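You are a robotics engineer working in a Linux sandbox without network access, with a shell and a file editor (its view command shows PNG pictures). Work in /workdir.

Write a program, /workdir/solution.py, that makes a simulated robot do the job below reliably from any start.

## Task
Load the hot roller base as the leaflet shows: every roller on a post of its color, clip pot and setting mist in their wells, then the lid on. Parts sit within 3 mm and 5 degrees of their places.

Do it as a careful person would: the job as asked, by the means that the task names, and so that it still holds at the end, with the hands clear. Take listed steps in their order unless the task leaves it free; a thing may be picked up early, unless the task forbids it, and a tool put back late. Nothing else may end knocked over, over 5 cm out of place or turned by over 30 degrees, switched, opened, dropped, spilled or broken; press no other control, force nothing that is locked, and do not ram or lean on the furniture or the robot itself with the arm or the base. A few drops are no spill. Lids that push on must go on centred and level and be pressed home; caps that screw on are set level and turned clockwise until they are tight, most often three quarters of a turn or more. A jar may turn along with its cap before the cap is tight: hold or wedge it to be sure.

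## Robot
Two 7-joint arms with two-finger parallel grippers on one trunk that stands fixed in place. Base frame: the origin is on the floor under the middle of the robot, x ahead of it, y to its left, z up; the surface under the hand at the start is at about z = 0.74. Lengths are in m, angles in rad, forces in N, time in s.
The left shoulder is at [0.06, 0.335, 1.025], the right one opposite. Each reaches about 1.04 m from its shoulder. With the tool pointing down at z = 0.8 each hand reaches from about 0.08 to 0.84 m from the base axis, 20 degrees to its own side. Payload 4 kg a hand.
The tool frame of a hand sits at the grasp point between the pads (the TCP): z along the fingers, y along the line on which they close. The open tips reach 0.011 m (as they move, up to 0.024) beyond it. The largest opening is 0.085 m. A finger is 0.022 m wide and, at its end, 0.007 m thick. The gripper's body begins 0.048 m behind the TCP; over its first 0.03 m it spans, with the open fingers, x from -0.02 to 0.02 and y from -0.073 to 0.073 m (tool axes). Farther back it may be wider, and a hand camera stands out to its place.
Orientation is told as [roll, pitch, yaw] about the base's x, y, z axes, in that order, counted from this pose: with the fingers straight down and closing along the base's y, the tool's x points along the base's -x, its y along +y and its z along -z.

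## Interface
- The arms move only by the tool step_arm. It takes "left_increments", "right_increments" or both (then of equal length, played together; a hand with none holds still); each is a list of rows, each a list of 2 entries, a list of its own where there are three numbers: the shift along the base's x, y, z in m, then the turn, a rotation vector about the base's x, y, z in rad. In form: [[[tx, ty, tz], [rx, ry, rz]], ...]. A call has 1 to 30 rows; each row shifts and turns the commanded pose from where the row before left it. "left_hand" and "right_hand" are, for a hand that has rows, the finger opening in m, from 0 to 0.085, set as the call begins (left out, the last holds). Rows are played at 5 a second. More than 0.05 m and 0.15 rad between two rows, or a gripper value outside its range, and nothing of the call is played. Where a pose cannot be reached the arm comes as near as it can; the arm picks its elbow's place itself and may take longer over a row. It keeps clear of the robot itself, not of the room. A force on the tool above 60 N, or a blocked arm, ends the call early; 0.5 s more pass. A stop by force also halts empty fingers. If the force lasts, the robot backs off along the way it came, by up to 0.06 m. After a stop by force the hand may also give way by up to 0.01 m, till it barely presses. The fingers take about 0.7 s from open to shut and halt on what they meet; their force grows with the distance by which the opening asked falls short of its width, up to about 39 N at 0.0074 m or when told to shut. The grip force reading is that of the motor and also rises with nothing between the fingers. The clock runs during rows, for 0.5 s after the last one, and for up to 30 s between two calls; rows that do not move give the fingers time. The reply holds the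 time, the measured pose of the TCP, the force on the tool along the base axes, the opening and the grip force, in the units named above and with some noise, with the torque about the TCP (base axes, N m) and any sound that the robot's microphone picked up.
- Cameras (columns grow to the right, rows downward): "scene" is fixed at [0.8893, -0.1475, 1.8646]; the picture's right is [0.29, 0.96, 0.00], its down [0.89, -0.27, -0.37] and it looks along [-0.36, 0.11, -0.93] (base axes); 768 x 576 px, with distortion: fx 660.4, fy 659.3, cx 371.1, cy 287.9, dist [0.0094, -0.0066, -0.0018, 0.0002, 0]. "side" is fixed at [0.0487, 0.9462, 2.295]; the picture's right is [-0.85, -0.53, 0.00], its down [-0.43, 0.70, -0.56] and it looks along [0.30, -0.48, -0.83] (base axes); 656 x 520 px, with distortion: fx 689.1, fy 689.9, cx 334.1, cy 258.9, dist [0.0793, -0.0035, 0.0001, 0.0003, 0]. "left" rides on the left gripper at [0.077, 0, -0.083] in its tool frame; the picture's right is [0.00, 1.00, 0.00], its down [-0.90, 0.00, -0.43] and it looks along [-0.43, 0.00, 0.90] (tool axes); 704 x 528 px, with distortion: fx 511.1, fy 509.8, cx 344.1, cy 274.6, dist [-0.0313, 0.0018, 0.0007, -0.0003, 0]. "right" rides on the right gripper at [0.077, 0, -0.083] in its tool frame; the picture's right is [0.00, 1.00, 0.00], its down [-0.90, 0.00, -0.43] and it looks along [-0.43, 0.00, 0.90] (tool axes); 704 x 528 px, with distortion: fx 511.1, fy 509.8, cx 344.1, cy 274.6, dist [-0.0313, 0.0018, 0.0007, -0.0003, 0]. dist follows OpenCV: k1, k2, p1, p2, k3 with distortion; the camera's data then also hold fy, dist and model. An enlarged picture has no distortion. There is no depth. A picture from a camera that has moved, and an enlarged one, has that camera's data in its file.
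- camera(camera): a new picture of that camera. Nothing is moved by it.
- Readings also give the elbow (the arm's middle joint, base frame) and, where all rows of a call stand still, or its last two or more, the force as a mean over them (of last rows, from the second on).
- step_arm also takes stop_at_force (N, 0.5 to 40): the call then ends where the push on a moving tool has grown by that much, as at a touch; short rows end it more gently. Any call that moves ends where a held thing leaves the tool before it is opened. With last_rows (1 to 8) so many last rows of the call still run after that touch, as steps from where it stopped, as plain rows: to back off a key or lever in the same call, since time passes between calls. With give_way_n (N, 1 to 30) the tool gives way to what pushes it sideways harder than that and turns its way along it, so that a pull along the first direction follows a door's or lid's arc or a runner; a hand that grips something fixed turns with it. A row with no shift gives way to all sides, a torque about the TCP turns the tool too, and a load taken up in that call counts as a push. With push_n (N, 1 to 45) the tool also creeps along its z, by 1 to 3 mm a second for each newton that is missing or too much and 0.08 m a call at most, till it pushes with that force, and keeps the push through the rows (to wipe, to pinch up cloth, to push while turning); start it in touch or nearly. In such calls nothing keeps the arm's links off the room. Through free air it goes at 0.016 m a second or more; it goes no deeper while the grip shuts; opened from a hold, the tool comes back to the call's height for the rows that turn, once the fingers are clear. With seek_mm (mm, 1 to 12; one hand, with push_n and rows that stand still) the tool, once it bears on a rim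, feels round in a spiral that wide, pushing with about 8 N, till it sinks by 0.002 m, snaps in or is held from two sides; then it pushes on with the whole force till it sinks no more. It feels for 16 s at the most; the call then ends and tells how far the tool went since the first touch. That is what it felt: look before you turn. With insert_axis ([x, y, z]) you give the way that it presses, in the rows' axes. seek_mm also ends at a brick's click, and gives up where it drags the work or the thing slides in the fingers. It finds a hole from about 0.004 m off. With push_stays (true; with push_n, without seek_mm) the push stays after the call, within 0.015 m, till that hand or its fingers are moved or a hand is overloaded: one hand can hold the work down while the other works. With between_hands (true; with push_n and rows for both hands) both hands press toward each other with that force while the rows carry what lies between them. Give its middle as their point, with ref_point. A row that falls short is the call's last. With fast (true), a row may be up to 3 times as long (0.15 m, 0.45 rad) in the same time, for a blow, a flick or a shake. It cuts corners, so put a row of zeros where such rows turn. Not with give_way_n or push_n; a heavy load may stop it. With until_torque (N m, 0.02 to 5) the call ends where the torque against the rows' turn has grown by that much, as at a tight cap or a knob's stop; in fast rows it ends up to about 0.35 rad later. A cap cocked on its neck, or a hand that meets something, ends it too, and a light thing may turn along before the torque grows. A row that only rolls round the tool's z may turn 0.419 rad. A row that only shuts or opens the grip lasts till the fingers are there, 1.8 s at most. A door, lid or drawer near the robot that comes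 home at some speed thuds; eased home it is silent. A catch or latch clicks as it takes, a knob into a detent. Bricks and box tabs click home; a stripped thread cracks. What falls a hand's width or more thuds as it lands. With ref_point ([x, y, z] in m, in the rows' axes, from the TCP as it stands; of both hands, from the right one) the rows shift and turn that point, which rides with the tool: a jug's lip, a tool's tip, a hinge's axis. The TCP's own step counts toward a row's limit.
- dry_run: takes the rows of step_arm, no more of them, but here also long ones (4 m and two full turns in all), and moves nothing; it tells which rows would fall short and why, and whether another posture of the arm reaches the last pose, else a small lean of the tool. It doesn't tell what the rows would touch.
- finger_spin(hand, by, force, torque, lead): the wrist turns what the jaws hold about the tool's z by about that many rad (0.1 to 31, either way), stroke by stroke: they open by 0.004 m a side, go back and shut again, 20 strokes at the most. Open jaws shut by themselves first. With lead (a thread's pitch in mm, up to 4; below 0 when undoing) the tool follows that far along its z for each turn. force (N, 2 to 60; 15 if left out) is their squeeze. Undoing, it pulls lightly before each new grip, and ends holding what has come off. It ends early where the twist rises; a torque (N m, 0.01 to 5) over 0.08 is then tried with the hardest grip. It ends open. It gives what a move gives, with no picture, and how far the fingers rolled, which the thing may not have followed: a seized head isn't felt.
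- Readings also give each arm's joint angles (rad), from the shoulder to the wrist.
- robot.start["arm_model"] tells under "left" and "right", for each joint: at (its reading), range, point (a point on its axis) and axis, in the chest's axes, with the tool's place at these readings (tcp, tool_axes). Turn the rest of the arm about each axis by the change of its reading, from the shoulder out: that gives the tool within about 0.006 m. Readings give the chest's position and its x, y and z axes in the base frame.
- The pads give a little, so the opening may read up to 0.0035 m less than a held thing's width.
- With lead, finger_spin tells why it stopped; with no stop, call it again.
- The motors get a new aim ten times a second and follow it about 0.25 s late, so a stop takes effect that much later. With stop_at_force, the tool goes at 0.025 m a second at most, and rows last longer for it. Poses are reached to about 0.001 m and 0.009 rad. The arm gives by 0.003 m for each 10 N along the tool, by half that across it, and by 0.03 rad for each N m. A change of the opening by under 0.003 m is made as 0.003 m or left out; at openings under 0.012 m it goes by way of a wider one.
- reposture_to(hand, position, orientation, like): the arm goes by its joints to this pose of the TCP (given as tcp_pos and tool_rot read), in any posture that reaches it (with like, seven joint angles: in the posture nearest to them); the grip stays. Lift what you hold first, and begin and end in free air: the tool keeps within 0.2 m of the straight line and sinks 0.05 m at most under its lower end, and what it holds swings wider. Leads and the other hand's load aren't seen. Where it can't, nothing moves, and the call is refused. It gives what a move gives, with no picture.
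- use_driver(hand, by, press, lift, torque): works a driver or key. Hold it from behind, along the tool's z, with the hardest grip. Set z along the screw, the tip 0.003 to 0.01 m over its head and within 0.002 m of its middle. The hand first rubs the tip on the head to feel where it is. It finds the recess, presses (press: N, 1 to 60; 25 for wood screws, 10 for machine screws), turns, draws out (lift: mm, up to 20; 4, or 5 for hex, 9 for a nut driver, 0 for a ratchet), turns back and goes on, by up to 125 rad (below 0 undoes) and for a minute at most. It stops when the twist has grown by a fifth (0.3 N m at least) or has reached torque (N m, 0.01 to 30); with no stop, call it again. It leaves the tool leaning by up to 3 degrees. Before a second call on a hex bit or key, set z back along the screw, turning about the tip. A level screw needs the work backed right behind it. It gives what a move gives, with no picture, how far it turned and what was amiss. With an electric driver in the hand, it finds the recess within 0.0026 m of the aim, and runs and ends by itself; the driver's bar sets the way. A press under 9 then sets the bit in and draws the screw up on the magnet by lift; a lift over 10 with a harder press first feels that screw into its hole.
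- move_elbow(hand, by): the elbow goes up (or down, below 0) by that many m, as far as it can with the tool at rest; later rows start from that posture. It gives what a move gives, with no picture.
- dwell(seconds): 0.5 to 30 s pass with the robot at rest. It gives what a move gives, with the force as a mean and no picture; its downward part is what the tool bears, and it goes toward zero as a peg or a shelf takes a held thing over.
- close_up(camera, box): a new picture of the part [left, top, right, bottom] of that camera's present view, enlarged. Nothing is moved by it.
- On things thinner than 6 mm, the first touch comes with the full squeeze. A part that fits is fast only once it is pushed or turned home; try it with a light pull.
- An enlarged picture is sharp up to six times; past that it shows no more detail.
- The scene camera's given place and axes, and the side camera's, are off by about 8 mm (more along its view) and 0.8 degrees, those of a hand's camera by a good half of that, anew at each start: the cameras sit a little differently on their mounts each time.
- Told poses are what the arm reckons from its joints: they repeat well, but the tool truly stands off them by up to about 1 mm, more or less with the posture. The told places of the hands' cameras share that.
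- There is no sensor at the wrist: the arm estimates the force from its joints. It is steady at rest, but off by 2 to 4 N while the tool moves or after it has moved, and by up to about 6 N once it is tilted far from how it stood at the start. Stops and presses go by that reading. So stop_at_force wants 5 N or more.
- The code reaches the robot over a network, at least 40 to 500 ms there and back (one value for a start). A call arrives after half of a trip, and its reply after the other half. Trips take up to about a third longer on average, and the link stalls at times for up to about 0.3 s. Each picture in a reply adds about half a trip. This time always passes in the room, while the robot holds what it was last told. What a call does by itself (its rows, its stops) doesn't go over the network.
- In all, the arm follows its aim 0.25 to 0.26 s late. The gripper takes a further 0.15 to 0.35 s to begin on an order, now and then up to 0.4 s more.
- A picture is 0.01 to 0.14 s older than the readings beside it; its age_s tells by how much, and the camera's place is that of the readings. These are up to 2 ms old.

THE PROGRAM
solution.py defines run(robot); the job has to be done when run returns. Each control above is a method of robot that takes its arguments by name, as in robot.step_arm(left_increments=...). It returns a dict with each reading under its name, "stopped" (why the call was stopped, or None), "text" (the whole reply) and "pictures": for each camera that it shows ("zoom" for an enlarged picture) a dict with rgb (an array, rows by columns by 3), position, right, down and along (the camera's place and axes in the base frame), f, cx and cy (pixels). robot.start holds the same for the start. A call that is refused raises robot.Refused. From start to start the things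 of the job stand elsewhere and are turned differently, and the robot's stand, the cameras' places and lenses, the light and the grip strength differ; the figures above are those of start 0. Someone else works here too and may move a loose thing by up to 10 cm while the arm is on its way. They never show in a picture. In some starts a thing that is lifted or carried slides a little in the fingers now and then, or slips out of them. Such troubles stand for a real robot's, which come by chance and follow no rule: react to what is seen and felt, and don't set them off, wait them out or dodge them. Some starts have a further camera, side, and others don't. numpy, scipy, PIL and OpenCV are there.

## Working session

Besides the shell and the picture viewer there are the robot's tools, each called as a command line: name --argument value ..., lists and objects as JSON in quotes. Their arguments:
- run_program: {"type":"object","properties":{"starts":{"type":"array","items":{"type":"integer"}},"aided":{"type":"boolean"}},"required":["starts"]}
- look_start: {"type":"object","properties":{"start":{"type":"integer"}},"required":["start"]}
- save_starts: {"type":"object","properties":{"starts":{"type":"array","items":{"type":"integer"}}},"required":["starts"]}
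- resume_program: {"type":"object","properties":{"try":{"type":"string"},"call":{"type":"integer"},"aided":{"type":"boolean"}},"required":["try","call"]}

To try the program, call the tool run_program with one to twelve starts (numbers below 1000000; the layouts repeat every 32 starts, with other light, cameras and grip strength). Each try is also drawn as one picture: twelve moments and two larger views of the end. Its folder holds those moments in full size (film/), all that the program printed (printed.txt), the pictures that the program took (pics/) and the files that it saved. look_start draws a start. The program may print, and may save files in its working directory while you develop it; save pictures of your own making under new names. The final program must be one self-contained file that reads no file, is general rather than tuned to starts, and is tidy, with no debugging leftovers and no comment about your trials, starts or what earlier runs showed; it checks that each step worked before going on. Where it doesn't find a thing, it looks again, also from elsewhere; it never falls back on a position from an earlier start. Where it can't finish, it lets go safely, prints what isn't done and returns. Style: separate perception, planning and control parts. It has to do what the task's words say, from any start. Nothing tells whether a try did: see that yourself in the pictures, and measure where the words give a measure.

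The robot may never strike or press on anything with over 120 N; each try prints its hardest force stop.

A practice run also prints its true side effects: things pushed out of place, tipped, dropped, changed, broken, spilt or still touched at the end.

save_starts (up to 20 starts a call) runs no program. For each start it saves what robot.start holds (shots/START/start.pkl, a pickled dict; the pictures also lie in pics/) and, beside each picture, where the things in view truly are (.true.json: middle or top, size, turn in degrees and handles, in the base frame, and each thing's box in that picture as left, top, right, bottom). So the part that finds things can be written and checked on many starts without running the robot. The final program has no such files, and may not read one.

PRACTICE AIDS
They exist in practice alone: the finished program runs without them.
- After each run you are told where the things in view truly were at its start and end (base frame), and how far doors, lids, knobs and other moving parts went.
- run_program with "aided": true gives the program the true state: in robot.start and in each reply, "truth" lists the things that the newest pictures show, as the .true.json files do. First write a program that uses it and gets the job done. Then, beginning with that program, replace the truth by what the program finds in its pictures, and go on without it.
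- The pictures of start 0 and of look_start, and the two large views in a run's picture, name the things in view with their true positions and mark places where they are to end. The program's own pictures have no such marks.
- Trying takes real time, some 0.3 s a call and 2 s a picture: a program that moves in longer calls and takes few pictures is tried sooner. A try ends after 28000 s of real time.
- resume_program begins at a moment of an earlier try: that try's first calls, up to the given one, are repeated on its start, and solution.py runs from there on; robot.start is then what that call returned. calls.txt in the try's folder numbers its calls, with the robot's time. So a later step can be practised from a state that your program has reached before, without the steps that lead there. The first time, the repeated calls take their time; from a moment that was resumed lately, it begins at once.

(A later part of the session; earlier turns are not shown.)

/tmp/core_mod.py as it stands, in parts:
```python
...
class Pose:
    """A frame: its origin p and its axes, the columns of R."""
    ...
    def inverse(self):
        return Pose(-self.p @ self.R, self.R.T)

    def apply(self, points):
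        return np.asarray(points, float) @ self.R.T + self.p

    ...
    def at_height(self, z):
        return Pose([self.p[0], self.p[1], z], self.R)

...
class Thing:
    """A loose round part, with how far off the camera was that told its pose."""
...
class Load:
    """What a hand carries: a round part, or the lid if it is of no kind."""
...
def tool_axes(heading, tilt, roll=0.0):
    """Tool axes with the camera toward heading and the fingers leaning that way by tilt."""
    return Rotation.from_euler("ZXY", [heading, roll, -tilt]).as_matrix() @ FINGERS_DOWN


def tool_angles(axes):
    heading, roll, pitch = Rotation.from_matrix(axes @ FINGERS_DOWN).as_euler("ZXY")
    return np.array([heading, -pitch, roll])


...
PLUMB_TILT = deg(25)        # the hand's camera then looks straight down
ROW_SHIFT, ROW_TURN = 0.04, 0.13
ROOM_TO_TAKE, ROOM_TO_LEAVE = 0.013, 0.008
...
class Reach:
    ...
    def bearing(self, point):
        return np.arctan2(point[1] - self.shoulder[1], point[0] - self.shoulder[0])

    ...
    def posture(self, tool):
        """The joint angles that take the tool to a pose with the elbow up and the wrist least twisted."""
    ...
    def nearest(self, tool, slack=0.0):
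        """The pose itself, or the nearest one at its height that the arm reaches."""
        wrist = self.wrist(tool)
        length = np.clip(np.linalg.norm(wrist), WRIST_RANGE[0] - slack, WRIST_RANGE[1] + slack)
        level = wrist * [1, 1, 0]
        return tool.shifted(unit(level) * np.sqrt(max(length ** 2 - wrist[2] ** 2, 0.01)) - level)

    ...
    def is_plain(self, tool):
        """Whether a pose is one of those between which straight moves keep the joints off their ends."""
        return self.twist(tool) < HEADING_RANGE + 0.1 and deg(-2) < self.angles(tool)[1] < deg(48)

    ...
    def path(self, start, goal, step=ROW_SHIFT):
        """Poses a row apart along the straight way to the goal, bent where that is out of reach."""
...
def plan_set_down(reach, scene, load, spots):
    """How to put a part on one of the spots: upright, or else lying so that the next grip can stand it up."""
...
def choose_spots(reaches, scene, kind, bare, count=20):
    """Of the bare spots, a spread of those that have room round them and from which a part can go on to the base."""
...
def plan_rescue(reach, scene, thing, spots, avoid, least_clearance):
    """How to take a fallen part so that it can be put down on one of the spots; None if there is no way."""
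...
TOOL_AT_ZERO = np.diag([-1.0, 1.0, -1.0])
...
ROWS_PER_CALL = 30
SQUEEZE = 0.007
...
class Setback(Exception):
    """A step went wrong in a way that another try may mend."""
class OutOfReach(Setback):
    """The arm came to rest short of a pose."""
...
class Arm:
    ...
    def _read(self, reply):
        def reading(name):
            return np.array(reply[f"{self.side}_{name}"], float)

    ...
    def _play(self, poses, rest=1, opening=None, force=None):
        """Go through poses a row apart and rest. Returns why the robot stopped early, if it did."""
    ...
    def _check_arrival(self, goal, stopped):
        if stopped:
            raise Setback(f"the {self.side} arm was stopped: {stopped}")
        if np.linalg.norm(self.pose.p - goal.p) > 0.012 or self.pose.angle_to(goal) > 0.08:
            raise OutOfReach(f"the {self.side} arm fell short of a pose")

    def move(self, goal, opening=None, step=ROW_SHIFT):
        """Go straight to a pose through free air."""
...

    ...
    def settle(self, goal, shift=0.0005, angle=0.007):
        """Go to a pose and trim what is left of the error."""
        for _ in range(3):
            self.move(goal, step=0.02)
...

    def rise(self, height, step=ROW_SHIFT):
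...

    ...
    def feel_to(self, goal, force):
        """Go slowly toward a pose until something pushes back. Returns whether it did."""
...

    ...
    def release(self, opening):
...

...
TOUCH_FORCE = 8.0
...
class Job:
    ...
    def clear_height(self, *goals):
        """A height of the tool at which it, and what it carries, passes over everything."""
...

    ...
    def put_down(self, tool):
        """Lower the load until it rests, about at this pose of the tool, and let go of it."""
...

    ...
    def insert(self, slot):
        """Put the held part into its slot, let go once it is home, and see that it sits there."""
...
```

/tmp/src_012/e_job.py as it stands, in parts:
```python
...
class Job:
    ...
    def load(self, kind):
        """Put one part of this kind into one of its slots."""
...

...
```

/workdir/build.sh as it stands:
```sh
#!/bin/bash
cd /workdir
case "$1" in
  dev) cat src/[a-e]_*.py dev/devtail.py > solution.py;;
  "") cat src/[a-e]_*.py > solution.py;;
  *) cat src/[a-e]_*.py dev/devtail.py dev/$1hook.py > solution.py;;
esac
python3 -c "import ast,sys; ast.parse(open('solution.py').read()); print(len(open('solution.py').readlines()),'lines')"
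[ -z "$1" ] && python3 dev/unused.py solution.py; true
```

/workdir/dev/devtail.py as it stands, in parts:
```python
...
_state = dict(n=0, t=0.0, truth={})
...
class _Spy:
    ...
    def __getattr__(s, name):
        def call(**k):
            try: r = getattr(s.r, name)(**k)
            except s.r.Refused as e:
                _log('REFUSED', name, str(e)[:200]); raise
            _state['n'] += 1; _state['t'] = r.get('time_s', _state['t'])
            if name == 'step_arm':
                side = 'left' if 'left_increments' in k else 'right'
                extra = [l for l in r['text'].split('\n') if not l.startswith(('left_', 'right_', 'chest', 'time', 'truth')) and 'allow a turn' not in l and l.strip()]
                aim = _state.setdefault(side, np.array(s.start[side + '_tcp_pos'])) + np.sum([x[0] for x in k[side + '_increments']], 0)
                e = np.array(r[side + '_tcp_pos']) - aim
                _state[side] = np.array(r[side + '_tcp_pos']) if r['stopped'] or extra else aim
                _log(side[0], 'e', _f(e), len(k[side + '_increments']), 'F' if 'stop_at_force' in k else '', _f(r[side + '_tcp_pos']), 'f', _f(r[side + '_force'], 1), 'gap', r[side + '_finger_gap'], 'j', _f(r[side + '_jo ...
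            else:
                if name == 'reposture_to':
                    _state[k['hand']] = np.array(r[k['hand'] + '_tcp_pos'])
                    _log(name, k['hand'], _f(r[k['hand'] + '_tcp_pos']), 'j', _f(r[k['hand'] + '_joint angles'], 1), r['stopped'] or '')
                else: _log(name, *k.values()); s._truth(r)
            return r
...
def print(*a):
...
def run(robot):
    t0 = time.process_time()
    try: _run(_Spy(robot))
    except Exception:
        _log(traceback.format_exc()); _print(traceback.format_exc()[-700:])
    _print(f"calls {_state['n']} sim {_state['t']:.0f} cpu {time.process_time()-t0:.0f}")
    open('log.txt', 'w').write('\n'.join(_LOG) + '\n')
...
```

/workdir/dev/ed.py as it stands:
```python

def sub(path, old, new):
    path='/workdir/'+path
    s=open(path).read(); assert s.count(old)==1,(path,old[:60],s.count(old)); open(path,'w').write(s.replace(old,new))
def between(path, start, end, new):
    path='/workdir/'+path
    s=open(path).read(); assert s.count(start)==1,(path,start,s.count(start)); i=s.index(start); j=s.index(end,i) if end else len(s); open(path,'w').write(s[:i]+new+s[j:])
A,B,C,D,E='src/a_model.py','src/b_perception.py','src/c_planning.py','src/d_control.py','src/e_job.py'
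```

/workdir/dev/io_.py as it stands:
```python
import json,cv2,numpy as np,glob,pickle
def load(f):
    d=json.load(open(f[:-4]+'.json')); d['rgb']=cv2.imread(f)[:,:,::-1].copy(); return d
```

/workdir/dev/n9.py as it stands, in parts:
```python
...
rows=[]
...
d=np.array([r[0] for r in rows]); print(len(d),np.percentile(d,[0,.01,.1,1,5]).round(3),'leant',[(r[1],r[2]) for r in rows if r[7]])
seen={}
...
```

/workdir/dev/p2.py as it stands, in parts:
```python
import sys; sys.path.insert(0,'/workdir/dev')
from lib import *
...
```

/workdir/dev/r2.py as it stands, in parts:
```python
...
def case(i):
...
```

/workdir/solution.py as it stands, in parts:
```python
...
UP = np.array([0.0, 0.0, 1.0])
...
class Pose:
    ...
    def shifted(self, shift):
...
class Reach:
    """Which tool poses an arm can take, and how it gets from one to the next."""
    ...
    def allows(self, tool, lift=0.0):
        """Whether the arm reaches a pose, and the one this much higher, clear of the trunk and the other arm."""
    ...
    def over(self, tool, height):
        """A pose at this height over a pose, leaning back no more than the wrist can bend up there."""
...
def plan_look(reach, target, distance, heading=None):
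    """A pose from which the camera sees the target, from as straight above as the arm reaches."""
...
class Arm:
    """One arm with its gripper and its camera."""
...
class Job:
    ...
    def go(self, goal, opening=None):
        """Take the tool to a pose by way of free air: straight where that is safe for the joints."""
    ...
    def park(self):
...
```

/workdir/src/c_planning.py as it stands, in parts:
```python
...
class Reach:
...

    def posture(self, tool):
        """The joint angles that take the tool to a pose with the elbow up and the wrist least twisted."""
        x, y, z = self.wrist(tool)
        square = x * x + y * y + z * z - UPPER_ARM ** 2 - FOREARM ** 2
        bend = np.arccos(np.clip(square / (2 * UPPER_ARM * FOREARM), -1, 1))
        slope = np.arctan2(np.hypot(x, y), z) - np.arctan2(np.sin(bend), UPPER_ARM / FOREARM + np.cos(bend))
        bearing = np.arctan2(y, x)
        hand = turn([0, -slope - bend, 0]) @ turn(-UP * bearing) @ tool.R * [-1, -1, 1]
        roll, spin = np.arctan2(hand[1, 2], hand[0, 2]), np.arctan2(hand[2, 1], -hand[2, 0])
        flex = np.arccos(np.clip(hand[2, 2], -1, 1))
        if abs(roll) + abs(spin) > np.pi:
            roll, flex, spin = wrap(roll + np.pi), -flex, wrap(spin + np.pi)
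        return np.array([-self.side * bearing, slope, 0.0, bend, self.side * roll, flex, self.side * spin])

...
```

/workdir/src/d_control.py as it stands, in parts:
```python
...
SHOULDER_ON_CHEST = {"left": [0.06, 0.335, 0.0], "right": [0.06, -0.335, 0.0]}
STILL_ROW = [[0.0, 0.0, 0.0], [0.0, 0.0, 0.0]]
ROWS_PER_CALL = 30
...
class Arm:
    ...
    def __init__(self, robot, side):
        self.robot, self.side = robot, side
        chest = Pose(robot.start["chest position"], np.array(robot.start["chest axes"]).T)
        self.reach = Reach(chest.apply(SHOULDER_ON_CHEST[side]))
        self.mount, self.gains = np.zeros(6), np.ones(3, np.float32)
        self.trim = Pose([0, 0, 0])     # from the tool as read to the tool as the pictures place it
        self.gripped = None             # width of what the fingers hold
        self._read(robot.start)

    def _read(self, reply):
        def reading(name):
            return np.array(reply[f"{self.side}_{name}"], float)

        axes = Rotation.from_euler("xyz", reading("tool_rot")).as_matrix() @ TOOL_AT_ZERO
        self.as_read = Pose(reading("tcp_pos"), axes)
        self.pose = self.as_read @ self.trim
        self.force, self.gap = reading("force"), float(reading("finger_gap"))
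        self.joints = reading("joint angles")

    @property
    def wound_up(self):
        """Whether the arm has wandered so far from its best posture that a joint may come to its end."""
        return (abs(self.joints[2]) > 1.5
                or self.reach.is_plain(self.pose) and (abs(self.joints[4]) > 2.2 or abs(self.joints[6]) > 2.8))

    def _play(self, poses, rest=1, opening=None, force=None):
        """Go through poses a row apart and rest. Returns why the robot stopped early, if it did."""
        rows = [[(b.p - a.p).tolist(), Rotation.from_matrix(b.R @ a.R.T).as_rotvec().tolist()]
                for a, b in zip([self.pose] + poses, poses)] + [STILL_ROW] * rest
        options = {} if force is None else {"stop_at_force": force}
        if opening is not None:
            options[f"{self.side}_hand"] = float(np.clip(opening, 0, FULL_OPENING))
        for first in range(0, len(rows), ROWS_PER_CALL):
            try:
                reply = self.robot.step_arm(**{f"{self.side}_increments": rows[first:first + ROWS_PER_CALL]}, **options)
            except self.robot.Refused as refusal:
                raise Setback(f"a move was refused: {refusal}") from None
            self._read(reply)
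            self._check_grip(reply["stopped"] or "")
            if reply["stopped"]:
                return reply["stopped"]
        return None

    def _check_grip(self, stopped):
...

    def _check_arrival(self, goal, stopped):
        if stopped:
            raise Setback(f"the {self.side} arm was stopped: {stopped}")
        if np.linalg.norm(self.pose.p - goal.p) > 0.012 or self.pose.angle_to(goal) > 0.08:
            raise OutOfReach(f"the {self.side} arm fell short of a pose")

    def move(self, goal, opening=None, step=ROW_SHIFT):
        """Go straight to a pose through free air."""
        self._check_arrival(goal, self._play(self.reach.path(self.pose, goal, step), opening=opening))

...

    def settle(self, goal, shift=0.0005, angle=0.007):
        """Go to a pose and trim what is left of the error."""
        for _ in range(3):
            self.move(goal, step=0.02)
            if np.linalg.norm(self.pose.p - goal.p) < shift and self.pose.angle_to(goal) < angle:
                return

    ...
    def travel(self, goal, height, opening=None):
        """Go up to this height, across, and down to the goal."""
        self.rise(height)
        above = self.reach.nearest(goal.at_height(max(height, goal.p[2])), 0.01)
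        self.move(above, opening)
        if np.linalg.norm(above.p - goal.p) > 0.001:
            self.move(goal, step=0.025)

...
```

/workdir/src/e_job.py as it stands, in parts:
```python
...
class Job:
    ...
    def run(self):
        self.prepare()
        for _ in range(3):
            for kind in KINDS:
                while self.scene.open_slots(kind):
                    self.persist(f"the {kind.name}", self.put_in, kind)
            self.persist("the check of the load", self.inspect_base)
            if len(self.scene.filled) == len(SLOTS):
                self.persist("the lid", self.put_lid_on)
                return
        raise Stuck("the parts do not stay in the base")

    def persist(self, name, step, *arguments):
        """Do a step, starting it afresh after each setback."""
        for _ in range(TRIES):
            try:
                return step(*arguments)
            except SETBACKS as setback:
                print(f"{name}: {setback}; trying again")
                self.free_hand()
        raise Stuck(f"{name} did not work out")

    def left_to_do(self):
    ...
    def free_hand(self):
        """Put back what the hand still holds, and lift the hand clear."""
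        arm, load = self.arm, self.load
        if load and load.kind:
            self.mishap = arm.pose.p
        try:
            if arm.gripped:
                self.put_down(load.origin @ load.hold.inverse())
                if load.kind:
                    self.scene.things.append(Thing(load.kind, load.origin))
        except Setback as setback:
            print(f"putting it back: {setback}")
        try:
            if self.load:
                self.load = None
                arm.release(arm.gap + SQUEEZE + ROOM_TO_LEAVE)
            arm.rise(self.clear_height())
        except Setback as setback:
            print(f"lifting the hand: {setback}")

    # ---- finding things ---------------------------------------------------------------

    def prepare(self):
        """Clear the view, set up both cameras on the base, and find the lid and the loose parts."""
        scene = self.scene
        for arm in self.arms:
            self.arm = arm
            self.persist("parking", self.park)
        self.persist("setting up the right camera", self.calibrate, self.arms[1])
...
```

```bash
cd /workdir; cp -r src /tmp/src_v5; cat > /tmp/e.py <<'E'
import sys; sys.path.insert(0,'/workdir/dev')
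from ed import *
sub(C,'''    def posture(self, tool):
        """The joint angles that take the tool to a pose with the elbow up and the wrist least twisted."""''','''    def posture(self, tool, flipped=False):
        """The joint angles that take the tool to a pose with the elbow up and the wrist least twisted, or flipped."""''')
sub(C,"if abs(roll) + abs(spin) > np.pi:","if (abs(roll) + abs(spin) > np.pi) != flipped:")
sub(D,'''STILL_ROW =''','''MAST_ON_CHEST = [-0.06, 0.0, 0.0]
LEAST_ELBOW_ROOM, AMPLE_ELBOW_ROOM = 0.14, 0.20     # from the mast that stands between the shoulders
ELBOW_PER_ROW = 0.025
STILL_ROW =''')
sub(D,'''        self.mount, self.gains = np.zeros(6)''','''        self.mast = chest.apply(MAST_ON_CHEST)
        self.mount, self.gains = np.zeros(6)''')
sub(D,'''        self.joints = reading("joint angles")
''','''        self.joints = reading("joint angles")
        self.elbow_room = np.linalg.norm((reading("elbow") - self.mast)[:2])

    def _call(self, control, **arguments):
        """Make a move, and take in its readings. Returns why the robot stopped early, if it did."""
        reply = control(**arguments)
        self._read(reply)
        stopped = reply["stopped"]
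        if self.gripped is not None and ("left the tool" in (stopped or "") or self.gap < self.gripped - 0.0045):
            self.gripped = None
            raise Setback("it slipped out of the fingers")
        return stopped
''')
sub(D,'''        return (abs(self.joints[2]) > 1.5
''','''        return (abs(self.joints[2]) > 1.5 or self.elbow_room < LEAST_ELBOW_ROOM
''')
between(D,'''        for first in range(0, len(rows), ROWS_PER_CALL):''','''    def _check_arrival''','''        for first in range(0, len(rows), ROWS_PER_CALL):
            options[f"{self.side}_increments"] = rows[first:first + ROWS_PER_CALL]
            try:
                stopped = self._call(self.robot.step_arm, **options)
            except self.robot.Refused as refusal:
                raise Setback(f"a move was refused: {refusal}") from None
            if stopped:
                return stopped
        return None

''')
between(D,'''    def move(self, goal, opening=None, step=ROW_SHIFT):''','''    def settle(''','''    def move(self, goal, step=ROW_SHIFT):
        """Go a short way straight to a pose through free air."""
        self._check_arrival(goal, self._play(self.reach.path(self.pose, goal, step)))

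    def cross(self, goal, opening=None):
        """Go straight to a pose above everything, in stages, so as to keep the elbow off the mast."""
        for _ in range(20):
            poses = self.reach.path(self.pose, goal)
            stage = poses[:max(3, int((self.elbow_room - LEAST_ELBOW_ROOM) / ELBOW_PER_ROW))]
            stopped, opening = self._play(stage, opening=opening), None
            self._raise_elbow()
            self._check_arrival(stage[-1], stopped)
            if len(stage) == len(poses):
                return
            if self.elbow_room < LEAST_ELBOW_ROOM:
                break
        raise OutOfReach(f"the {self.side} arm has no straight way to a pose")

    def _raise_elbow(self):
        """Bring the elbow back up if it has swung over toward the mast."""
        for _ in range(3):
            if self.elbow_room < AMPLE_ELBOW_ROOM and self.joints[2] > 0.2:
                with suppress(self.robot.Refused):
                    self._call(self.robot.move_elbow, hand=self.side, by=0.15)

    def swing_to(self, goal):
        """Go by the joints to a pose high in free air, if need be by way of a plain one. The elbow ends up."""
        middle = (self.pose.p + goal.p) / 2
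        plain = self.reach.nearest(Pose(middle, tool_axes(self.reach.bearing(middle), PLUMB_TILT)))
        if not (self._reposture(goal) or self._reposture(plain) and self._reposture(goal)
                or not self.reach.is_plain(goal) and self._reposture(goal, flipped=True)):
            self.cross(goal)

    def _reposture(self, goal, flipped=False):
        """Returns whether the robot found a way."""
        orientation = Rotation.from_matrix(goal.R @ TOOL_AT_ZERO).as_euler("xyz")
        try:
            stopped = self._call(self.robot.reposture_to, hand=self.side, position=goal.p.tolist(),
                                 orientation=orientation.tolist(), like=self.reach.posture(goal, flipped).tolist())
        except self.robot.Refused:
            return False
        self._check_arrival(goal, stopped)
        return True

''')
sub(D,"        self.move(above, opening)\n","        self.cross(above, opening)\n")
between(E,'''        try:
            if arm.gripped:
                self.put_down(load.origin''','''    # ---- finding things''','''        for _ in range(3):
            try:
                if arm.gripped:
                    self.put_down(load.origin @ load.hold.inverse())
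                    if load.kind:
                        self.scene.things.append(Thing(load.kind, load.origin))
            except Setback as setback:
                print(f"putting it back: {setback}")
        if arm.gripped:
            with suppress(Setback):
                arm.feel_to(arm.pose.at_height(self.scene.table), TOUCH_FORCE)
        try:
            if self.load:
                self.load = None
                arm.release(arm.gap + SQUEEZE + ROOM_TO_LEAVE)
            arm.rise(self.clear_height())
        except Setback as setback:
            print(f"lifting the hand: {setback}")

''')
E
python3 /tmp/e.py; grep -n "\.move(" src/*.py dev/*hook.py; ./build.sh; grep -n "j\b\|joint" dev/n9.py | head -3; python3 - <<'E'
import re,glob,numpy as np
# sign of j3 for the right arm when the elbow swings toward the mast
for f in sorted(glob.glob('/workdir/runs/01[5-9]*/log.txt'))+sorted(glob.glob('/workdir/runs/0[23]*/log.txt')):
    for l in open(f):
        m=re.match(r'\[\s*(\d+)\s+[\d.]+\] (l|r) .* j \((.*?)\)',l)
        if m:
            j=np.array(m[3].split(),float)
            e=np.array([0.12+0.4208*np.sin(j[1])*np.cos(j[0]),0.335-0.4208*np.sin(j[1])*np.sin(j[0])])
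            if np.hypot(*e)<0.2 and (m[2]=='r' or j[2]<0.25): print(f.split('/')[-2],m[1],m[2],j,np.hypot(*e).round(3))
E
```

```text
src/d_control.py:140:            self.move(goal, step=0.02)
src/d_control.py:146:            self.move(self.reach.nearest(self.pose.at_height(height), 0.01), step=step)
src/d_control.py:154:            self.move(goal, step=0.025)
src/e_job.py:427:        arm.move(tool.shifted(UP * (kind.grip + 0.032)), step=0.02)
2444 lines
7:        m=re.match(r'\[\s*(\d+)\s+[\d.]+\] (l|r|reposture_to l|reposture_to r)\w* .*?\(([-\d. ]+)\)(?: f \(.*?\) gap [\d.]+)? j \((.*?)\)',l)
9:        j=np.array(m[4].split(),float); p=re.findall(r'\(([-\d. ]+)\)',l)[0 if 'repo' in m[2] else 1]
10:        e=np.array([0.06+0.4208*np.sin(j[1])*np.cos(j[0]),0.335-0.4208*np.sin(j[1])*np.sin(j[0]),1.025+0.4208*np.cos(j[1])])
015_start35 196 r [ 1.4  0.8  0.   1.1  1.   1.4 -1.9] 0.175
015_start35 358 r [ 1.4  0.8  0.   1.1  1.   1.4 -1.9] 0.175
015_start35 603 r [ 1.4  0.8  0.   1.1  1.   1.4 -1.9] 0.175
015_start43 345 l [1.4 0.8 0.1 1.9 1.  0.7 0.8] 0.175
015_start43 346 l [1.4 0.8 0.1 1.9 1.  0.7 0.8] 0.175
015_start43 347 l [1.4 0.8 0.1 1.9 1.  0.7 0.8] 0.175
015_start43 430 r [ 1.4  0.6  0.5  1.9  0.5  0.  -0.9] 0.189
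017_start68 363 l [ 1.4  0.8  0.   1.2  1.   1.4 -2. ] 0.175
017_start68 365 l [ 1.4  0.8  0.   1.2  1.   1.4 -2. ] 0.175
017_start72 11 r [ 1.4  0.8  0.   1.7 -1.6 -1.   0.7] 0.175
017_start77 139 l [ 1.4  0.9  0.   1.   1.   1.4 -1.9] 0.176
017_start79 34 l [ 1.4  0.9  0.   1.3  1.   1.3 -2.1] 0.176
017_start79 36 l [ 1.4  0.8  0.   1.2  1.   1.4 -2. ] 0.175
017_start79 369 l [ 1.4  0.8  0.   1.2  1.   1.4 -2. ] 0.175
017_start79 371 l [ 1.4  0.8  0.   1.2  1.   1.4 -2. ] 0.175
018_start111 34 l [ 1.4  0.9  0.   1.2  1.   1.3 -2.1] 0.176
018_start111 36 l [ 1.4  0.8  0.   1.2  1.   1.4 -1.9] 0.175
018_start111 95 r [ 1.5  0.8  0.4  1.2  0.5  1.1 -1.6] 0.145
018_start99 490 r [ 1.4  0.8  0.   1.1  1.   1.4 -1.9] 0.175
020_start111 34 l [ 1.4  0.9  0.1  1.2  1.   1.3 -2. ] 0.176
020_start111 36 l [ 1.4  0.8  0.   1.2  1.   1.4 -1.9] 0.175
020_start111 362 l [ 1.4  0.8  0.   1.2  1.   1.4 -2. ] 0.175
020_start111 364 l [ 1.4  0.8  0.   1.2  1.   1.4 -2. ] 0.175
020_start131 400 r [ 1.4  0.8  0.   1.1  1.   1.4 -1.9] 0.175
020_start143 34 l [ 1.4  0.9  0.   1.3  1.   1.3 -2.1] 0.176
020_start143 36 l [ 1.4  0.8  0.   1.2  1.   1.4 -2. ] 0.175
020_start143 367 l [ 1.4  0.8  0.   1.2  1.   1.4 -2. ] 0.175
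020_start143 369 l [ 1.4  0.8  0.   1.2  1.   1.4 -2. ] 0.175
031_start223 485 r [ 1.4  0.7  0.   1.2  0.9  1.5 -1.9] 0.179
032_start228 34 l [ 1.4  0.9  0.   1.3  1.   1.3 -2.1] 0.176
032_start228 36 l [ 1.4  0.8  0.   1.2  1.   1.4 -2. ] 0.175
032_start228 372 l [ 1.4  0.8  0.   1.2  1.   1.4 -2. ] 0.175
032_start228 374 l [ 1.4  0.8  0.   1.2  1.   1.4 -2. ] 0.175
032_start99 439 r [ 1.4  0.8  0.   1.1  1.   1.4 -1.9] 0.175
```

```bash
cd /workdir; cat > dev/r3.py <<'E'
from r2 import *
def chain(i):
    c=case(i)
    if c is None: return []
    sc,th,bare=c; k=th.kind; out=[]
    for step in range(3):
        spots=choose_spots(R,sc,k,bare); p=None
        for reach in R:
            p=plan_rescue(reach,sc,th,spots,[],-0.001)
            if p: break
        if not p: break
        sc.things.remove(th); ld=Load(k,p.tool.inverse()@th.pose,th.pose); q=plan_set_down(reach,sc,ld,spots)
        th=Thing(k,q.tool@ld.hold); sc.things.append(th)
        out.append([int(reach.side<0)]+[[*t.p.round(3),*tool_angles(t.R).round(3)] for t in (p.tool,q.tool)])
        if th.upright: break
    return out
if __name__=='__main__':
    with Pool(2) as p: out=sum(p.map(chain,range(int(sys.argv[1]),int(sys.argv[2])),1),[])
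    json.dump(out,open('/tmp/chains.json','w'),default=float); print(len(out),sum(o[0] for o in out))
E
cd dev; time python3 r3.py 0 50
```

```text
71 1
real	0m46.708s
user	1m28.307s
sys	0m0.313s
```

```bash
cd /workdir; cat > dev/probe3.py <<'E'

def run(robot):
    from collections import Counter
    job = Job(robot); job.arm = job.arms[1]; job.park()
    arm = job.arm = job.arms[0]; reach = arm.reach; job.park()
    trace, rooms = [], []
    _rep, _cross, _rd = Arm._reposture, Arm.cross, Arm._read
    def rep(a, g, flipped=False):
        r = _rep(a, g, flipped); trace.append(('F' if flipped else 'R') + ('+' if r else '-')); return r
    def cross(a, g, o=None):
        trace.append('X'); return _cross(a, g, o)
    def rd(a, r): _rd(a, r); rooms.append(a.elbow_room)
    Arm._reposture, Arm.cross, Arm._read = rep, cross, rd
    stats = Counter(); log = []
    for n, (side, *goals) in enumerate(CHAINS):
        if side: continue
        goals = [Pose(g[:3], tool_axes(*g[3:])) for g in goals] + [plan_look(reach, np.array([0.55, 0.25, 0.78]), 0.35)]
        for m, goal in enumerate(goals):
            trace.clear(); rooms.clear(); note = ''
            try:
                arm.swing_to(reach.over(goal, max(1.0, goal.p[2])))
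                if m < 2:
                    poses = reach.path(arm.pose, goal.shifted(UP * 0.0), 0.04)
                    rows = [[(b.p - a.p).tolist(), Rotation.from_matrix(b.R @ a.R.T).as_rotvec().tolist()] for a, b in zip([arm.pose] + poses, poses)]
                    t = robot.dry_run(left_increments=rows)['text']
                    note = 'dry ' + t.replace('\n', ' ')[:150]
            except Setback as s: note = 'SETBACK ' + str(s)
            stats[' '.join(trace)] += 1
            log.append(f"{n} {m} {' '.join(trace)} room {min(rooms or [9]):.3f} j {np.round(arm.joints, 1)} {note}")
    print(stats); open('probe.txt', 'w').write('\n'.join(log) + '\n')
E
(cat src/[a-e]_*.py; echo; echo "CHAINS = $(cat /tmp/chains.json)"; cat dev/probe3.py) > solution.py
```

```text
(no output)
```

run_program --starts '[0]' --aided true

```text
start 0: the program ran to its end; ended at 1249 s after 352 calls; force stops 0; side effects: none; picture: runs/040_start0/film.png
truly, at the start (base frame, m): hot roller base middle [0.518, -0.038, 0.787], turned -32.0 degrees; large hot roller middle [0.587, 0.286, 0.775], turned -90.0 degrees; large hot roller middle [0.527, 0.409, 0.775], turned -153.0 degrees; large hot roller middle [0.566, 0.164, 0.771], turned -171.0 degrees; large hot roller middle [0.587, 0.402, 0.775], turned -90.0 degrees; medium hot roller middle [0.647, 0.344, 0.775], turned -90.0 degrees; medium hot roller middle [0.45, 0.213, 0.771], turned 92.0 degrees; medium hot roller middle [0.455, 0.327, 0.771], turned 1.0 degrees; medium hot roller middle [0.587, 0.228, 0.775], turned -90.0 degrees; small hot roller middle [0.57, 0.335, 0.775], turned -34.0 degrees; small hot roller middle [0.647, 0.402, 0.775], turned -90.0 degrees; small hot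 roller middle [0.435, 0.43, 0.771], turned -164.0 degrees; small hot roller middle [0.683, 0.16, 0.771], turned 33.0 degrees; clip pot middle [0.71, 0.411, 0.768], turned -19.0 degrees; setting mist middle [0.738, 0.208, 0.78], turned 26.0 degrees; roller set lid middle [0.608, -0.381, 0.794], turned -86.0 degrees
truly, at the end (base frame, m): hot roller base middle [0.518, -0.038, 0.787], turned -32.0 degrees; large hot roller middle [0.587, 0.286, 0.775], turned -90.0 degrees; large hot roller middle [0.527, 0.409, 0.775], turned -153.0 degrees; large hot roller middle [0.566, 0.164, 0.771], turned -171.0 degrees; large hot roller middle [0.587, 0.402, 0.775], turned -90.0 degrees; medium hot roller middle [0.647, 0.344, 0.775], turned -90.0 degrees; medium hot roller middle [0.45, 0.213, 0.771], turned 92.0 degrees; medium hot roller middle [0.455, 0.327, 0.771], turned 1.0 degrees; medium hot roller middle [0.587, 0.228, 0.775], turned -90.0 degrees; small hot roller middle [0.57, 0.335, 0.775], turned -34.0 degrees; small hot roller middle [0.647, 0.402, 0.775], turned -90.0 degrees; small hot roller middle [0.435, 0.43, 0.771], turned -164.0 degrees; small hot roller middle [0.683, 0.16, 0.771], turned 33.0 degrees; clip pot middle [0.71, 0.411, 0.768], turned -19.0 degrees; setting mist middle [0.738, 0.208, 0.78], turned 26.0 degrees; roller set lid middle [0.608, -0.381, 0.794], turned -86.0 degrees
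Counter({'R+': 210})
```

```bash
cd /workdir; ./build.sh; head -12 runs/040_start0/probe.txt | cut -c1-220; echo; sed -E 's/.*\] ?//' runs/040_start0/probe.txt | sed -E 's/[0-9.-]+/N/g' | sort | uniq -c | sort -rn | head; awk '{for(i=1;i<=NF;i++) if($i=="room") print $(i+1)}' runs/040_start0/probe.txt | sort -n | head -5
```

```text
2444 lines
0 0 R+ room 0.340 j [ 0.7  0.2  0.   1.8  0.   1.2 -2.6] dry every row is in reach
0 1 R+ room 0.456 j [-0.   0.4 -0.   1.4  0.   1.3 -0.4] dry every row is in reach
0 2 R+ room 0.371 j [ 0.1  0.1 -0.   1.9 -0.   0.7  0. ] 
1 0 R+ room 0.384 j [0.1 0.2 0.  1.8 0.2 0.8 2.5] dry every row is in reach
1 1 R+ room 0.525 j [-0.1  0.7 -0.   1.8  1.5 -1.  -0.7] dry every row is in reach
1 2 R+ room 0.372 j [ 0.1  0.1 -0.   1.9 -0.   0.7  0. ] 
2 0 R+ room 0.394 j [-0.   0.2  0.   1.8 -0.   1.2  0.2] dry every row is in reach
2 1 R+ room 0.414 j [ 0.2  0.4 -0.   1.5  0.   1.2  0.4] dry every row is in reach
2 2 R+ room 0.368 j [ 0.2  0.1  0.1  1.9 -0.   0.7  0. ] 
3 0 R+ room 0.378 j [-0.   0.1  0.1  2.  -0.6  0.6 -2. ] dry every row is in reach
3 1 R+ room 0.328 j [ 0.8  0.7 -0.   1.6 -1.3 -0.4  1. ] dry every row is in reach
3 2 R+ room 0.370 j [ 0.2  0.1  0.   1.9 -0.   0.7  0. ] 

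    140 dry every row is in reach
     70 
0.206
0.217
0.227
0.229
0.229
```

```bash
cd /workdir; python3 - <<'E'
import json,numpy as np
ch=[]
rng=np.random.default_rng(1)
ch.append([0,[0.45,0.25,0.77,0.2,-0.4,0],[0.424,-0.246,0.80,np.radians(-35.27),np.radians(59.93),0]])
for i in range(24):
    ch.append([0,[round(rng.uniform(.42,.6),3),round(rng.uniform(0,.45),3),0.77,round(rng.uniform(-2.5,2.5),2),round(rng.uniform(-.5,.1),2),0],
      [round(rng.uniform(.39,.45),3),round(rng.uniform(-.28,-.05),3),0.80,round(rng.uniform(-1.3,-.3),2),round(rng.uniform(.8,1.25),2),0]])
import sys; sys.path.insert(0,'dev')
from lib import *
R=Reach(np.array([.06,.335,1.025]))
ok=[]
for t in range(4000):
    if len(ok)>=22: break
    a=[round(rng.uniform(.42,.6),3),round(rng.uniform(0,.45),3),0.77,round(rng.uniform(-3,3),2),round(rng.uniform(-.5,.1),2),0]
    b=[round(rng.uniform(.39,.45),3),round(rng.uniform(-.28,-.05),3),0.80,round(rng.uniform(-1.3,-.3),2),round(rng.uniform(.8,1.25),2),0]
    if all(R.allows(Pose(g[:3],tool_axes(*g[3:])),0.16) for g in (a,b)): ok.append([0,a,b])
json.dump(ch[:1]+ok,open('/tmp/chains.json','w'),default=float); print(len(ok))
E
(cat src/[a-e]_*.py; echo; echo "CHAINS = $(cat /tmp/chains.json)"; cat dev/probe3.py) > solution.py
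```

```text
22
```

run_program --starts '[0]' --aided true

```text
start 0: the program ran to its end; ended at 404 s after 117 calls; force stops 0; side effects: none; picture: runs/041_start0/film.png
truly, at the start (base frame, m): hot roller base middle [0.518, -0.038, 0.787], turned -32.0 degrees; large hot roller middle [0.587, 0.286, 0.775], turned -90.0 degrees; large hot roller middle [0.527, 0.409, 0.775], turned -153.0 degrees; large hot roller middle [0.566, 0.164, 0.771], turned -171.0 degrees; large hot roller middle [0.587, 0.402, 0.775], turned -90.0 degrees; medium hot roller middle [0.647, 0.344, 0.775], turned -90.0 degrees; medium hot roller middle [0.45, 0.213, 0.771], turned 92.0 degrees; medium hot roller middle [0.455, 0.327, 0.771], turned 1.0 degrees; medium hot roller middle [0.587, 0.228, 0.775], turned -90.0 degrees; small hot roller middle [0.57, 0.335, 0.775], turned -34.0 degrees; small hot roller middle [0.647, 0.402, 0.775], turned -90.0 degrees; small hot roller middle [0.435, 0.43, 0.771], turned -164.0 degrees; small hot roller middle [0.683, 0.16, 0.771], turned 33.0 degrees; clip pot middle [0.71, 0.411, 0.768], turned -19.0 degrees; setting mist middle [0.738, 0.208, 0.78], turned 26.0 degrees; roller set lid middle [0.608, -0.381, 0.794], turned -86.0 degrees
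truly, at the end (base frame, m): hot roller base middle [0.518, -0.038, 0.787], turned -32.0 degrees; large hot roller middle [0.587, 0.286, 0.775], turned -90.0 degrees; large hot roller middle [0.527, 0.409, 0.775], turned -153.0 degrees; large hot roller middle [0.566, 0.164, 0.771], turned -171.0 degrees; large hot roller middle [0.587, 0.402, 0.775], turned -90.0 degrees; medium hot roller middle [0.647, 0.344, 0.775], turned -90.0 degrees; medium hot roller middle [0.45, 0.213, 0.771], turned 92.0 degrees; medium hot roller middle [0.455, 0.327, 0.771], turned 1.0 degrees; medium hot roller middle [0.587, 0.228, 0.775], turned -90.0 degrees; small hot roller middle [0.57, 0.335, 0.775], turned -34.0 degrees; small hot roller middle [0.647, 0.402, 0.775], turned -90.0 degrees; small hot roller middle [0.435, 0.43, 0.771], turned -164.0 degrees; small hot roller middle [0.683, 0.16, 0.771], turned 33.0 degrees; clip pot middle [0.71, 0.411, 0.768], turned -19.0 degrees; setting mist middle [0.738, 0.208, 0.78], turned 26.0 degrees; roller set lid middle [0.608, -0.381, 0.794], turned -86.0 degrees
Counter({'R+': 69})
```

```bash
cd /workdir; ./build.sh; grep -v " R+ room" runs/041_start0/probe.txt | cut -c1-220; echo; grep -v "in reach" runs/041_start0/probe.txt | grep -E "dry|SETB" | cut -c1-220;  awk '{for(i=1;i<=NF;i++) if($i=="room") print $(i+1)}' runs/041_start0/probe.txt | sort -n | head -5
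```

```text
2444 lines

0.231
0.236
0.246
0.257
0.272
```

```bash
cd /workdir; tail -8 runs/038_start234/calls.txt; wc -l runs/03[3-8]_start234/calls.txt; sed -n 1,3p runs/038_start234/calls.txt; head -3 runs/041_start0/probe.txt; grep -c REFUSED runs/0[23]*/log.txt | grep -v ":0"; sed -n 128,142p runs/033_start234/calls.txt
```

```text
131 250.4 s camera
132 252.7 s step_arm
133 254.5 s step_arm
134 256.6 s step_arm
135 258.6 s step_arm
136 260.0 s step_arm
137 264.2 s reposture_to
138 271.5 s reposture_to
  524 runs/033_start234/calls.txt
  134 runs/034_start234/calls.txt
  137 runs/035_start234/calls.txt
  140 runs/036_start234/calls.txt
  138 runs/038_start234/calls.txt
 1073 total
1 7.9 s reposture_to
2 15.7 s reposture_to
3 19.1 s step_arm
0 0 R+ room 0.458 j [ 0.1  0.5 -0.   1.4 -0.1  1.6 -0.3] dry every row is in reach
0 1 R+ room 0.231 j [ 1.2  0.6  0.   1.8 -1.3 -0.5  0.9] dry every row is in reach
0 2 R+ room 0.369 j [ 0.2  0.1  0.   1.9 -0.   0.7  0. ] 
runs/024_start48/log.txt:4
runs/026_start26/log.txt:1
128 247.7 s reposture_to
129 249.0 s step_arm
130 250.4 s step_arm
131 250.4 s camera
132 252.7 s step_arm
133 254.5 s step_arm
134 256.6 s step_arm
135 258.6 s step_arm
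136 260.0 s step_arm
137 264.3 s reposture_to
138 268.2 s step_arm
139 271.3 s reposture_to
140 273.8 s step_arm
141 277.5 s reposture_to
142 278.5 s step_arm
```

```bash
cd /workdir; cat > dev/probe4.py <<'E'

def run(robot):
    job = Job(robot); arm = job.arm = job.arms[0]; reach = arm.reach
    _rep, _cross, _rd = Arm._reposture, Arm.cross, Arm._read
    def rep(a, g, flipped=False):
        r = _rep(a, g, flipped); print('repo', flipped, r, a.pose.p.round(3), a.joints.round(2), round(a.elbow_room, 3)); return r
    def cross(a, g, o=None):
        print('cross'); return _cross(a, g, o)
    Arm._reposture, Arm.cross = rep, cross
    print(arm.pose.p, arm.joints, robot.start['right_tcp_pos'])
    axes = Rotation.from_euler("xyz", [0.0, 1.046, 2.526]).as_matrix() @ TOOL_AT_ZERO
    goal = Pose([0.424, -0.246, 1.0], axes)
    start = arm.pose
    job.go(goal.at_height(0.87)); print(arm.pose.p, arm.joints, arm.elbow_room)
    job.go(start); print(arm.pose.p, arm.joints, arm.elbow_room)
    # the last resort
    try: arm.cross(goal)
    except Setback as s: print(s)
    print(arm.pose.p, arm.joints, arm.elbow_room)
    job.go(start); print(arm.pose.p, arm.joints, arm.elbow_room)
E
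cat src/[a-e]_*.py dev/devtail.py dev/probe4.py > solution.py; cat >> solution.py <<'E'
_r4 = run
def run(robot):
    try: _r4(_Spy(robot))
    finally: open('log.txt', 'w').write('\n'.join(_LOG) + '\n')
E
```

```text
(no output)
```

resume_program --try "033_start234" --call 137 --aided true

```text
start 234: the program ran to its end; ended at 299 s after 19 calls; force stops 0; side effects: hr large is still touched; picture: runs/042_start234/film.png
truly, at the start (base frame, m): hot roller base middle [0.525, 0.015, 0.787], turned 161.0 degrees; large hot roller middle [0.588, 0.293, 0.775], turned -160.0 degrees; large hot roller middle [0.421, 0.272, 0.771], turned -107.0 degrees; large hot roller middle [0.58, 0.205, 0.771], turned 164.0 degrees; large hot roller middle [0.587, 0.452, 0.775], turned -90.0 degrees; medium hot roller middle [0.647, 0.394, 0.775], turned -90.0 degrees; medium hot roller middle [0.563, 0.386, 0.775], turned -91.0 degrees; medium hot roller middle [0.527, 0.452, 0.775], turned -90.0 degrees; medium hot roller middle [0.51, 0.352, 0.775], turned -53.0 degrees; small hot roller middle [0.445, 0.41, 0.771], turned -156.0 degrees; small hot roller middle [0.654, 0.293, 0.775], turned -8.0 degrees; small hot roller middle [0.474, 0.458, 0.771], turned -173.0 degrees; small hot roller middle [0.71, 0.256, 0.775], turned 4.0 degrees; clip pot middle [0.725, 0.375, 0.768], turned 93.0 degrees; setting mist middle [0.643, 0.456, 0.78], turned -123.0 degrees; roller set lid middle [0.6, -0.313, 0.794], turned -81.0 degrees
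truly, at the end (base frame, m): hot roller base middle [0.525, 0.015, 0.787], turned 161.0 degrees; large hot roller middle [0.588, 0.293, 0.775], turned -160.0 degrees; large hot roller middle [0.421, 0.272, 0.771], turned -107.0 degrees; large hot roller middle [0.454, -0.017, 0.972], turned -92.0 degrees; large hot roller middle [0.587, 0.452, 0.775], turned -90.0 degrees; medium hot roller middle [0.647, 0.394, 0.775], turned -90.0 degrees; medium hot roller middle [0.563, 0.386, 0.775], turned -91.0 degrees; medium hot roller middle [0.527, 0.452, 0.775], turned -90.0 degrees; medium hot roller middle [0.51, 0.352, 0.775], turned -53.0 degrees; small hot roller middle [0.445, 0.41, 0.771], turned -156.0 degrees; small hot roller middle [0.654, 0.293, 0.775], turned -8.0 degrees; small hot roller middle [0.474, 0.458, 0.771], turned -173.0 degrees; small hot roller middle [0.71, 0.256, 0.775], turned 4.0 degrees; clip pot middle [0.725, 0.375, 0.768], turned 93.0 degrees; setting mist middle [0.643, 0.456, 0.78], turned -123.0 degrees; roller set lid middle [0.6, -0.313, 0.794], turned -81.0 degrees
[0 0s] [ 0.4571 -0.0211  1.0003] [ 0.695  0.291 -0.031  1.768  0.007  0.642  0.003] [0.4602, -0.5999, 0.9999]
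[0 0s] repo False False [ 0.457 -0.021  1.   ] [ 0.7   0.29 -0.03  1.77  0.01  0.64  0.  ] 0.336
[1 266s] repo False True [ 0.44  -0.134  1.   ] [ 0.86  0.44 -0.03  1.54  0.01  0.72  0.  ] 0.312
[1 266s] repo False False [ 0.44  -0.134  1.   ] [ 0.86  0.44 -0.03  1.54  0.01  0.72  0.  ] 0.312
[2 273s] repo True True [ 0.424 -0.246  1.   ] [ 1.2   0.57 -0.06  1.8   1.86  0.58 -2.24] 0.24
[2 273s] cross
[4 276s] [ 0.4242 -0.246   0.8709] [ 1.154  0.836 -0.124  1.862  2.244  0.777 -2.667] 0.25554842985234716
[7 286s] repo False True [ 0.458 -0.022  1.   ] [ 0.68  0.29 -0.04  1.77  0.01  0.64  0.  ] 0.337
[7 286s] cross
[8 286s] [ 0.4563 -0.0205  1.0006] [ 0.693  0.288 -0.037  1.775  0.021  0.635 -0.009] 0.3358407360639861
[8 286s] cross
[12 294s] [ 0.4245 -0.2459  0.9998] [ 1.442  0.572  0.305  1.803 -1.297 -0.396  0.819] 0.18596349104058033
[12 294s] repo False False [ 0.424 -0.246  1.   ] [ 1.44  0.57  0.3   1.8  -1.3  -0.4   0.82] 0.186
[12 294s] repo False False [ 0.424 -0.246  1.   ] [ 1.44  0.57  0.3   1.8  -1.3  -0.4   0.82] 0.186
[12 294s] cross
[14 298s] cross
[15 299s] [ 0.4578 -0.0213  1.0004] [ 0.037  0.459 -0.97   1.747 -2.492 -0.757  2.597] 0.44821584086241306
```

```bash
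cd /workdir; ./build.sh; cat runs/042*/log.txt | sed -E 's/ e \([^)]*\)//; s/ f \([^)]*\)//' | grep -v TRUTH | cut -c1-170
```

```text
2444 lines
[  0    0.0] PRINT [ 0.4571 -0.0211  1.0003] [ 0.695  0.291 -0.031  1.768  0.007  0.642  0.003] [0.4602, -0.5999, 0.9999]
[  0    0.0] REFUSED reposture_to it found no way there; nothing moved
[  0    0.0] PRINT repo False False [ 0.457 -0.021  1.   ] [ 0.7   0.29 -0.03  1.77  0.01  0.64  0.  ] 0.336
[  1  265.8] reposture_to left (440.4 -133.5 999.7) j (0.9 0.4 -0.0 1.5 0.0 0.7 0.0) 
[  1  265.8] PRINT repo False True [ 0.44  -0.134  1.   ] [ 0.86  0.44 -0.03  1.54  0.01  0.72  0.  ] 0.312
[  1  265.8] REFUSED reposture_to it found no way there; nothing moved
[  1  265.8] PRINT repo False False [ 0.44  -0.134  1.   ] [ 0.86  0.44 -0.03  1.54  0.01  0.72  0.  ] 0.312
[  2  273.0] reposture_to left (423.7 -246.0 999.9) j (1.2 0.6 -0.1 1.8 1.9 0.6 -2.2) 
[  2  273.0] PRINT repo True True [ 0.424 -0.246  1.   ] [ 1.2   0.57 -0.06  1.8   1.86  0.58 -2.24] 0.24
[  2  273.0] PRINT cross
[  3  274.4] l 4  (423.9 -245.8 899.7) gap 0.0368 j (1.2 0.8 -0.1 1.9 2.2 0.7 -2.6)  
[  4  275.6] l 3  (424.2 -246.0 870.9) gap 0.0368 j (1.2 0.8 -0.1 1.9 2.2 0.8 -2.7)  
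[  4  275.6] PRINT [ 0.4242 -0.246   0.8709] [ 1.154  0.836 -0.124  1.862  2.244  0.777 -2.667] 0.25554842985234716
[  5  276.5] l 2  (424.3 -246.1 899.6) gap 0.0368 j (1.2 0.8 -0.1 1.9 2.2 0.7 -2.6)  
[  6  278.2] l 4  (423.7 -246.2 1000.7) gap 0.0368 j (1.2 0.6 -0.0 1.8 1.9 0.6 -2.2)  
[  7  285.5] reposture_to left (457.6 -21.7 1000.2) j (0.7 0.3 -0.0 1.8 0.0 0.6 0.0) 
[  7  285.5] PRINT repo False True [ 0.458 -0.022  1.   ] [ 0.68  0.29 -0.04  1.77  0.01  0.64  0.  ] 0.337
[  7  285.5] PRINT cross
[  8  286.5] l 2  (456.3 -20.5 1000.6) gap 0.0368 j (0.7 0.3 -0.0 1.8 0.0 0.6 -0.0)  
[  8  286.5] PRINT [ 0.4563 -0.0205  1.0006] [ 0.693  0.288 -0.037  1.775  0.021  0.635 -0.009] 0.3358407360639861
[  8  286.5] PRINT cross
[  9  290.6] l 7  (423.6 -246.1 999.4) gap 0.0368 j (1.8 0.7 0.8 1.8 -1.0 -0.1 0.4)  
[ 10  292.6] move_elbow left 0.15
[ 11  293.5] move_elbow left 0.15
[ 12  294.4] move_elbow left 0.15
[ 12  294.4] PRINT [ 0.4245 -0.2459  0.9998] [ 1.442  0.572  0.305  1.803 -1.297 -0.396  0.819] 0.18596349104058033
[ 12  294.4] REFUSED reposture_to it found no way there; nothing moved
[ 12  294.4] PRINT repo False False [ 0.424 -0.246  1.   ] [ 1.44  0.57  0.3   1.8  -1.3  -0.4   0.82] 0.186
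[ 12  294.4] REFUSED reposture_to it found no way there; nothing moved
[ 12  294.4] PRINT repo False False [ 0.424 -0.246  1.   ] [ 1.44  0.57  0.3   1.8  -1.3  -0.4   0.82] 0.186
[ 12  294.4] PRINT cross
[ 13  296.6] l 4  (440.5 -133.2 1000.0) gap 0.0368 j (0.8 0.4 -0.2 1.9 -2.2 -0.4 2.0)  
[ 14  298.2] l 4  (456.5 -21.6 1000.1) gap 0.0368 j (0.0 0.5 -1.0 1.8 -2.5 -0.8 2.6)  
[ 14  298.2] PRINT cross
[ 15  299.2] l 2  (457.8 -21.3 1000.4) gap 0.0368 j (0.0 0.5 -1.0 1.7 -2.5 -0.8 2.6)  
[ 15  299.2] PRINT [ 0.4578 -0.0213  1.0004] [ 0.037  0.459 -0.97   1.747 -2.492 -0.757  2.597] 0.44821584086241306
```

```bash
cd /workdir; cat > /tmp/e.py <<'E'
import sys; sys.path.insert(0,'/workdir/dev')
from ed import *
sub(D,"ELBOW_PER_ROW = 0.025","ELBOW_PER_ROW = 0.035")
sub(D,"poses[:max(3, int(","poses[:max(2, int(")
sub(D,"or not self.reach.is_plain(goal) and self._reposture(goal, flipped=True)):","or self._reposture(goal, flipped=True)):")
sub('dev/devtail.py',"""            _state['n'] += 1;""","""            for side in ('left', 'right'):
                if side + '_elbow' in r:
                    room = np.hypot(r[side + '_elbow'][0] + 0.06, r[side + '_elbow'][1])
                    if room < _state.get('room', (9,))[0]: _state['room'] = (round(room, 3), side, _state['n'] + 1)
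            if name == 'move_elbow': _state['elbows'] = _state.get('elbows', 0) + 1
            _state['n'] += 1;""")
sub('dev/devtail.py',"""cpu {time.process_time()-t0:.0f}")""","""cpu {time.process_time()-t0:.0f} room {_state.get('room')} elbows {_state.get('elbows', 0)}")""")
E
python3 /tmp/e.py; sed -n 88,135p src/d_control.py; ./build.sh dev
```

```text
        if stopped:
            raise Setback(f"the {self.side} arm was stopped: {stopped}")
        if np.linalg.norm(self.pose.p - goal.p) > 0.012 or self.pose.angle_to(goal) > 0.08:
            raise OutOfReach(f"the {self.side} arm fell short of a pose")

    def move(self, goal, step=ROW_SHIFT):
        """Go a short way straight to a pose through free air."""
        self._check_arrival(goal, self._play(self.reach.path(self.pose, goal, step)))

    def cross(self, goal, opening=None):
        """Go straight to a pose above everything, in stages, so as to keep the elbow off the mast."""
        for _ in range(20):
            poses = self.reach.path(self.pose, goal)
            stage = poses[:max(2, int((self.elbow_room - LEAST_ELBOW_ROOM) / ELBOW_PER_ROW))]
            stopped, opening = self._play(stage, opening=opening), None
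            self._raise_elbow()
            self._check_arrival(stage[-1], stopped)
            if len(stage) == len(poses):
                return
            if self.elbow_room < LEAST_ELBOW_ROOM:
                break
        raise OutOfReach(f"the {self.side} arm has no straight way to a pose")

    def _raise_elbow(self):
        """Bring the elbow back up if it has swung over toward the mast."""
        for _ in range(3):
            if self.elbow_room < AMPLE_ELBOW_ROOM and self.joints[2] > 0.2:
                with suppress(self.robot.Refused):
                    self._call(self.robot.move_elbow, hand=self.side, by=0.15)

    def swing_to(self, goal):
        """Go by the joints to a pose high in free air, if need be by way of a plain one. The elbow ends up."""
        middle = (self.pose.p + goal.p) / 2
        plain = self.reach.nearest(Pose(middle, tool_axes(self.reach.bearing(middle), PLUMB_TILT)))
        if not (self._reposture(goal) or self._reposture(plain) and self._reposture(goal)
                or self._reposture(goal, flipped=True)):
            self.cross(goal)

    def _reposture(self, goal, flipped=False):
        """Returns whether the robot found a way."""
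        orientation = Rotation.from_matrix(goal.R @ TOOL_AT_ZERO).as_euler("xyz")
        try:
            stopped = self._call(self.robot.reposture_to, hand=self.side, position=goal.p.tolist(),
                                 orientation=orientation.tolist(), like=self.reach.posture(goal, flipped).tolist())
        except self.robot.Refused:
            return False
        self._check_arrival(goal, stopped)
        return True
2558 lines
```

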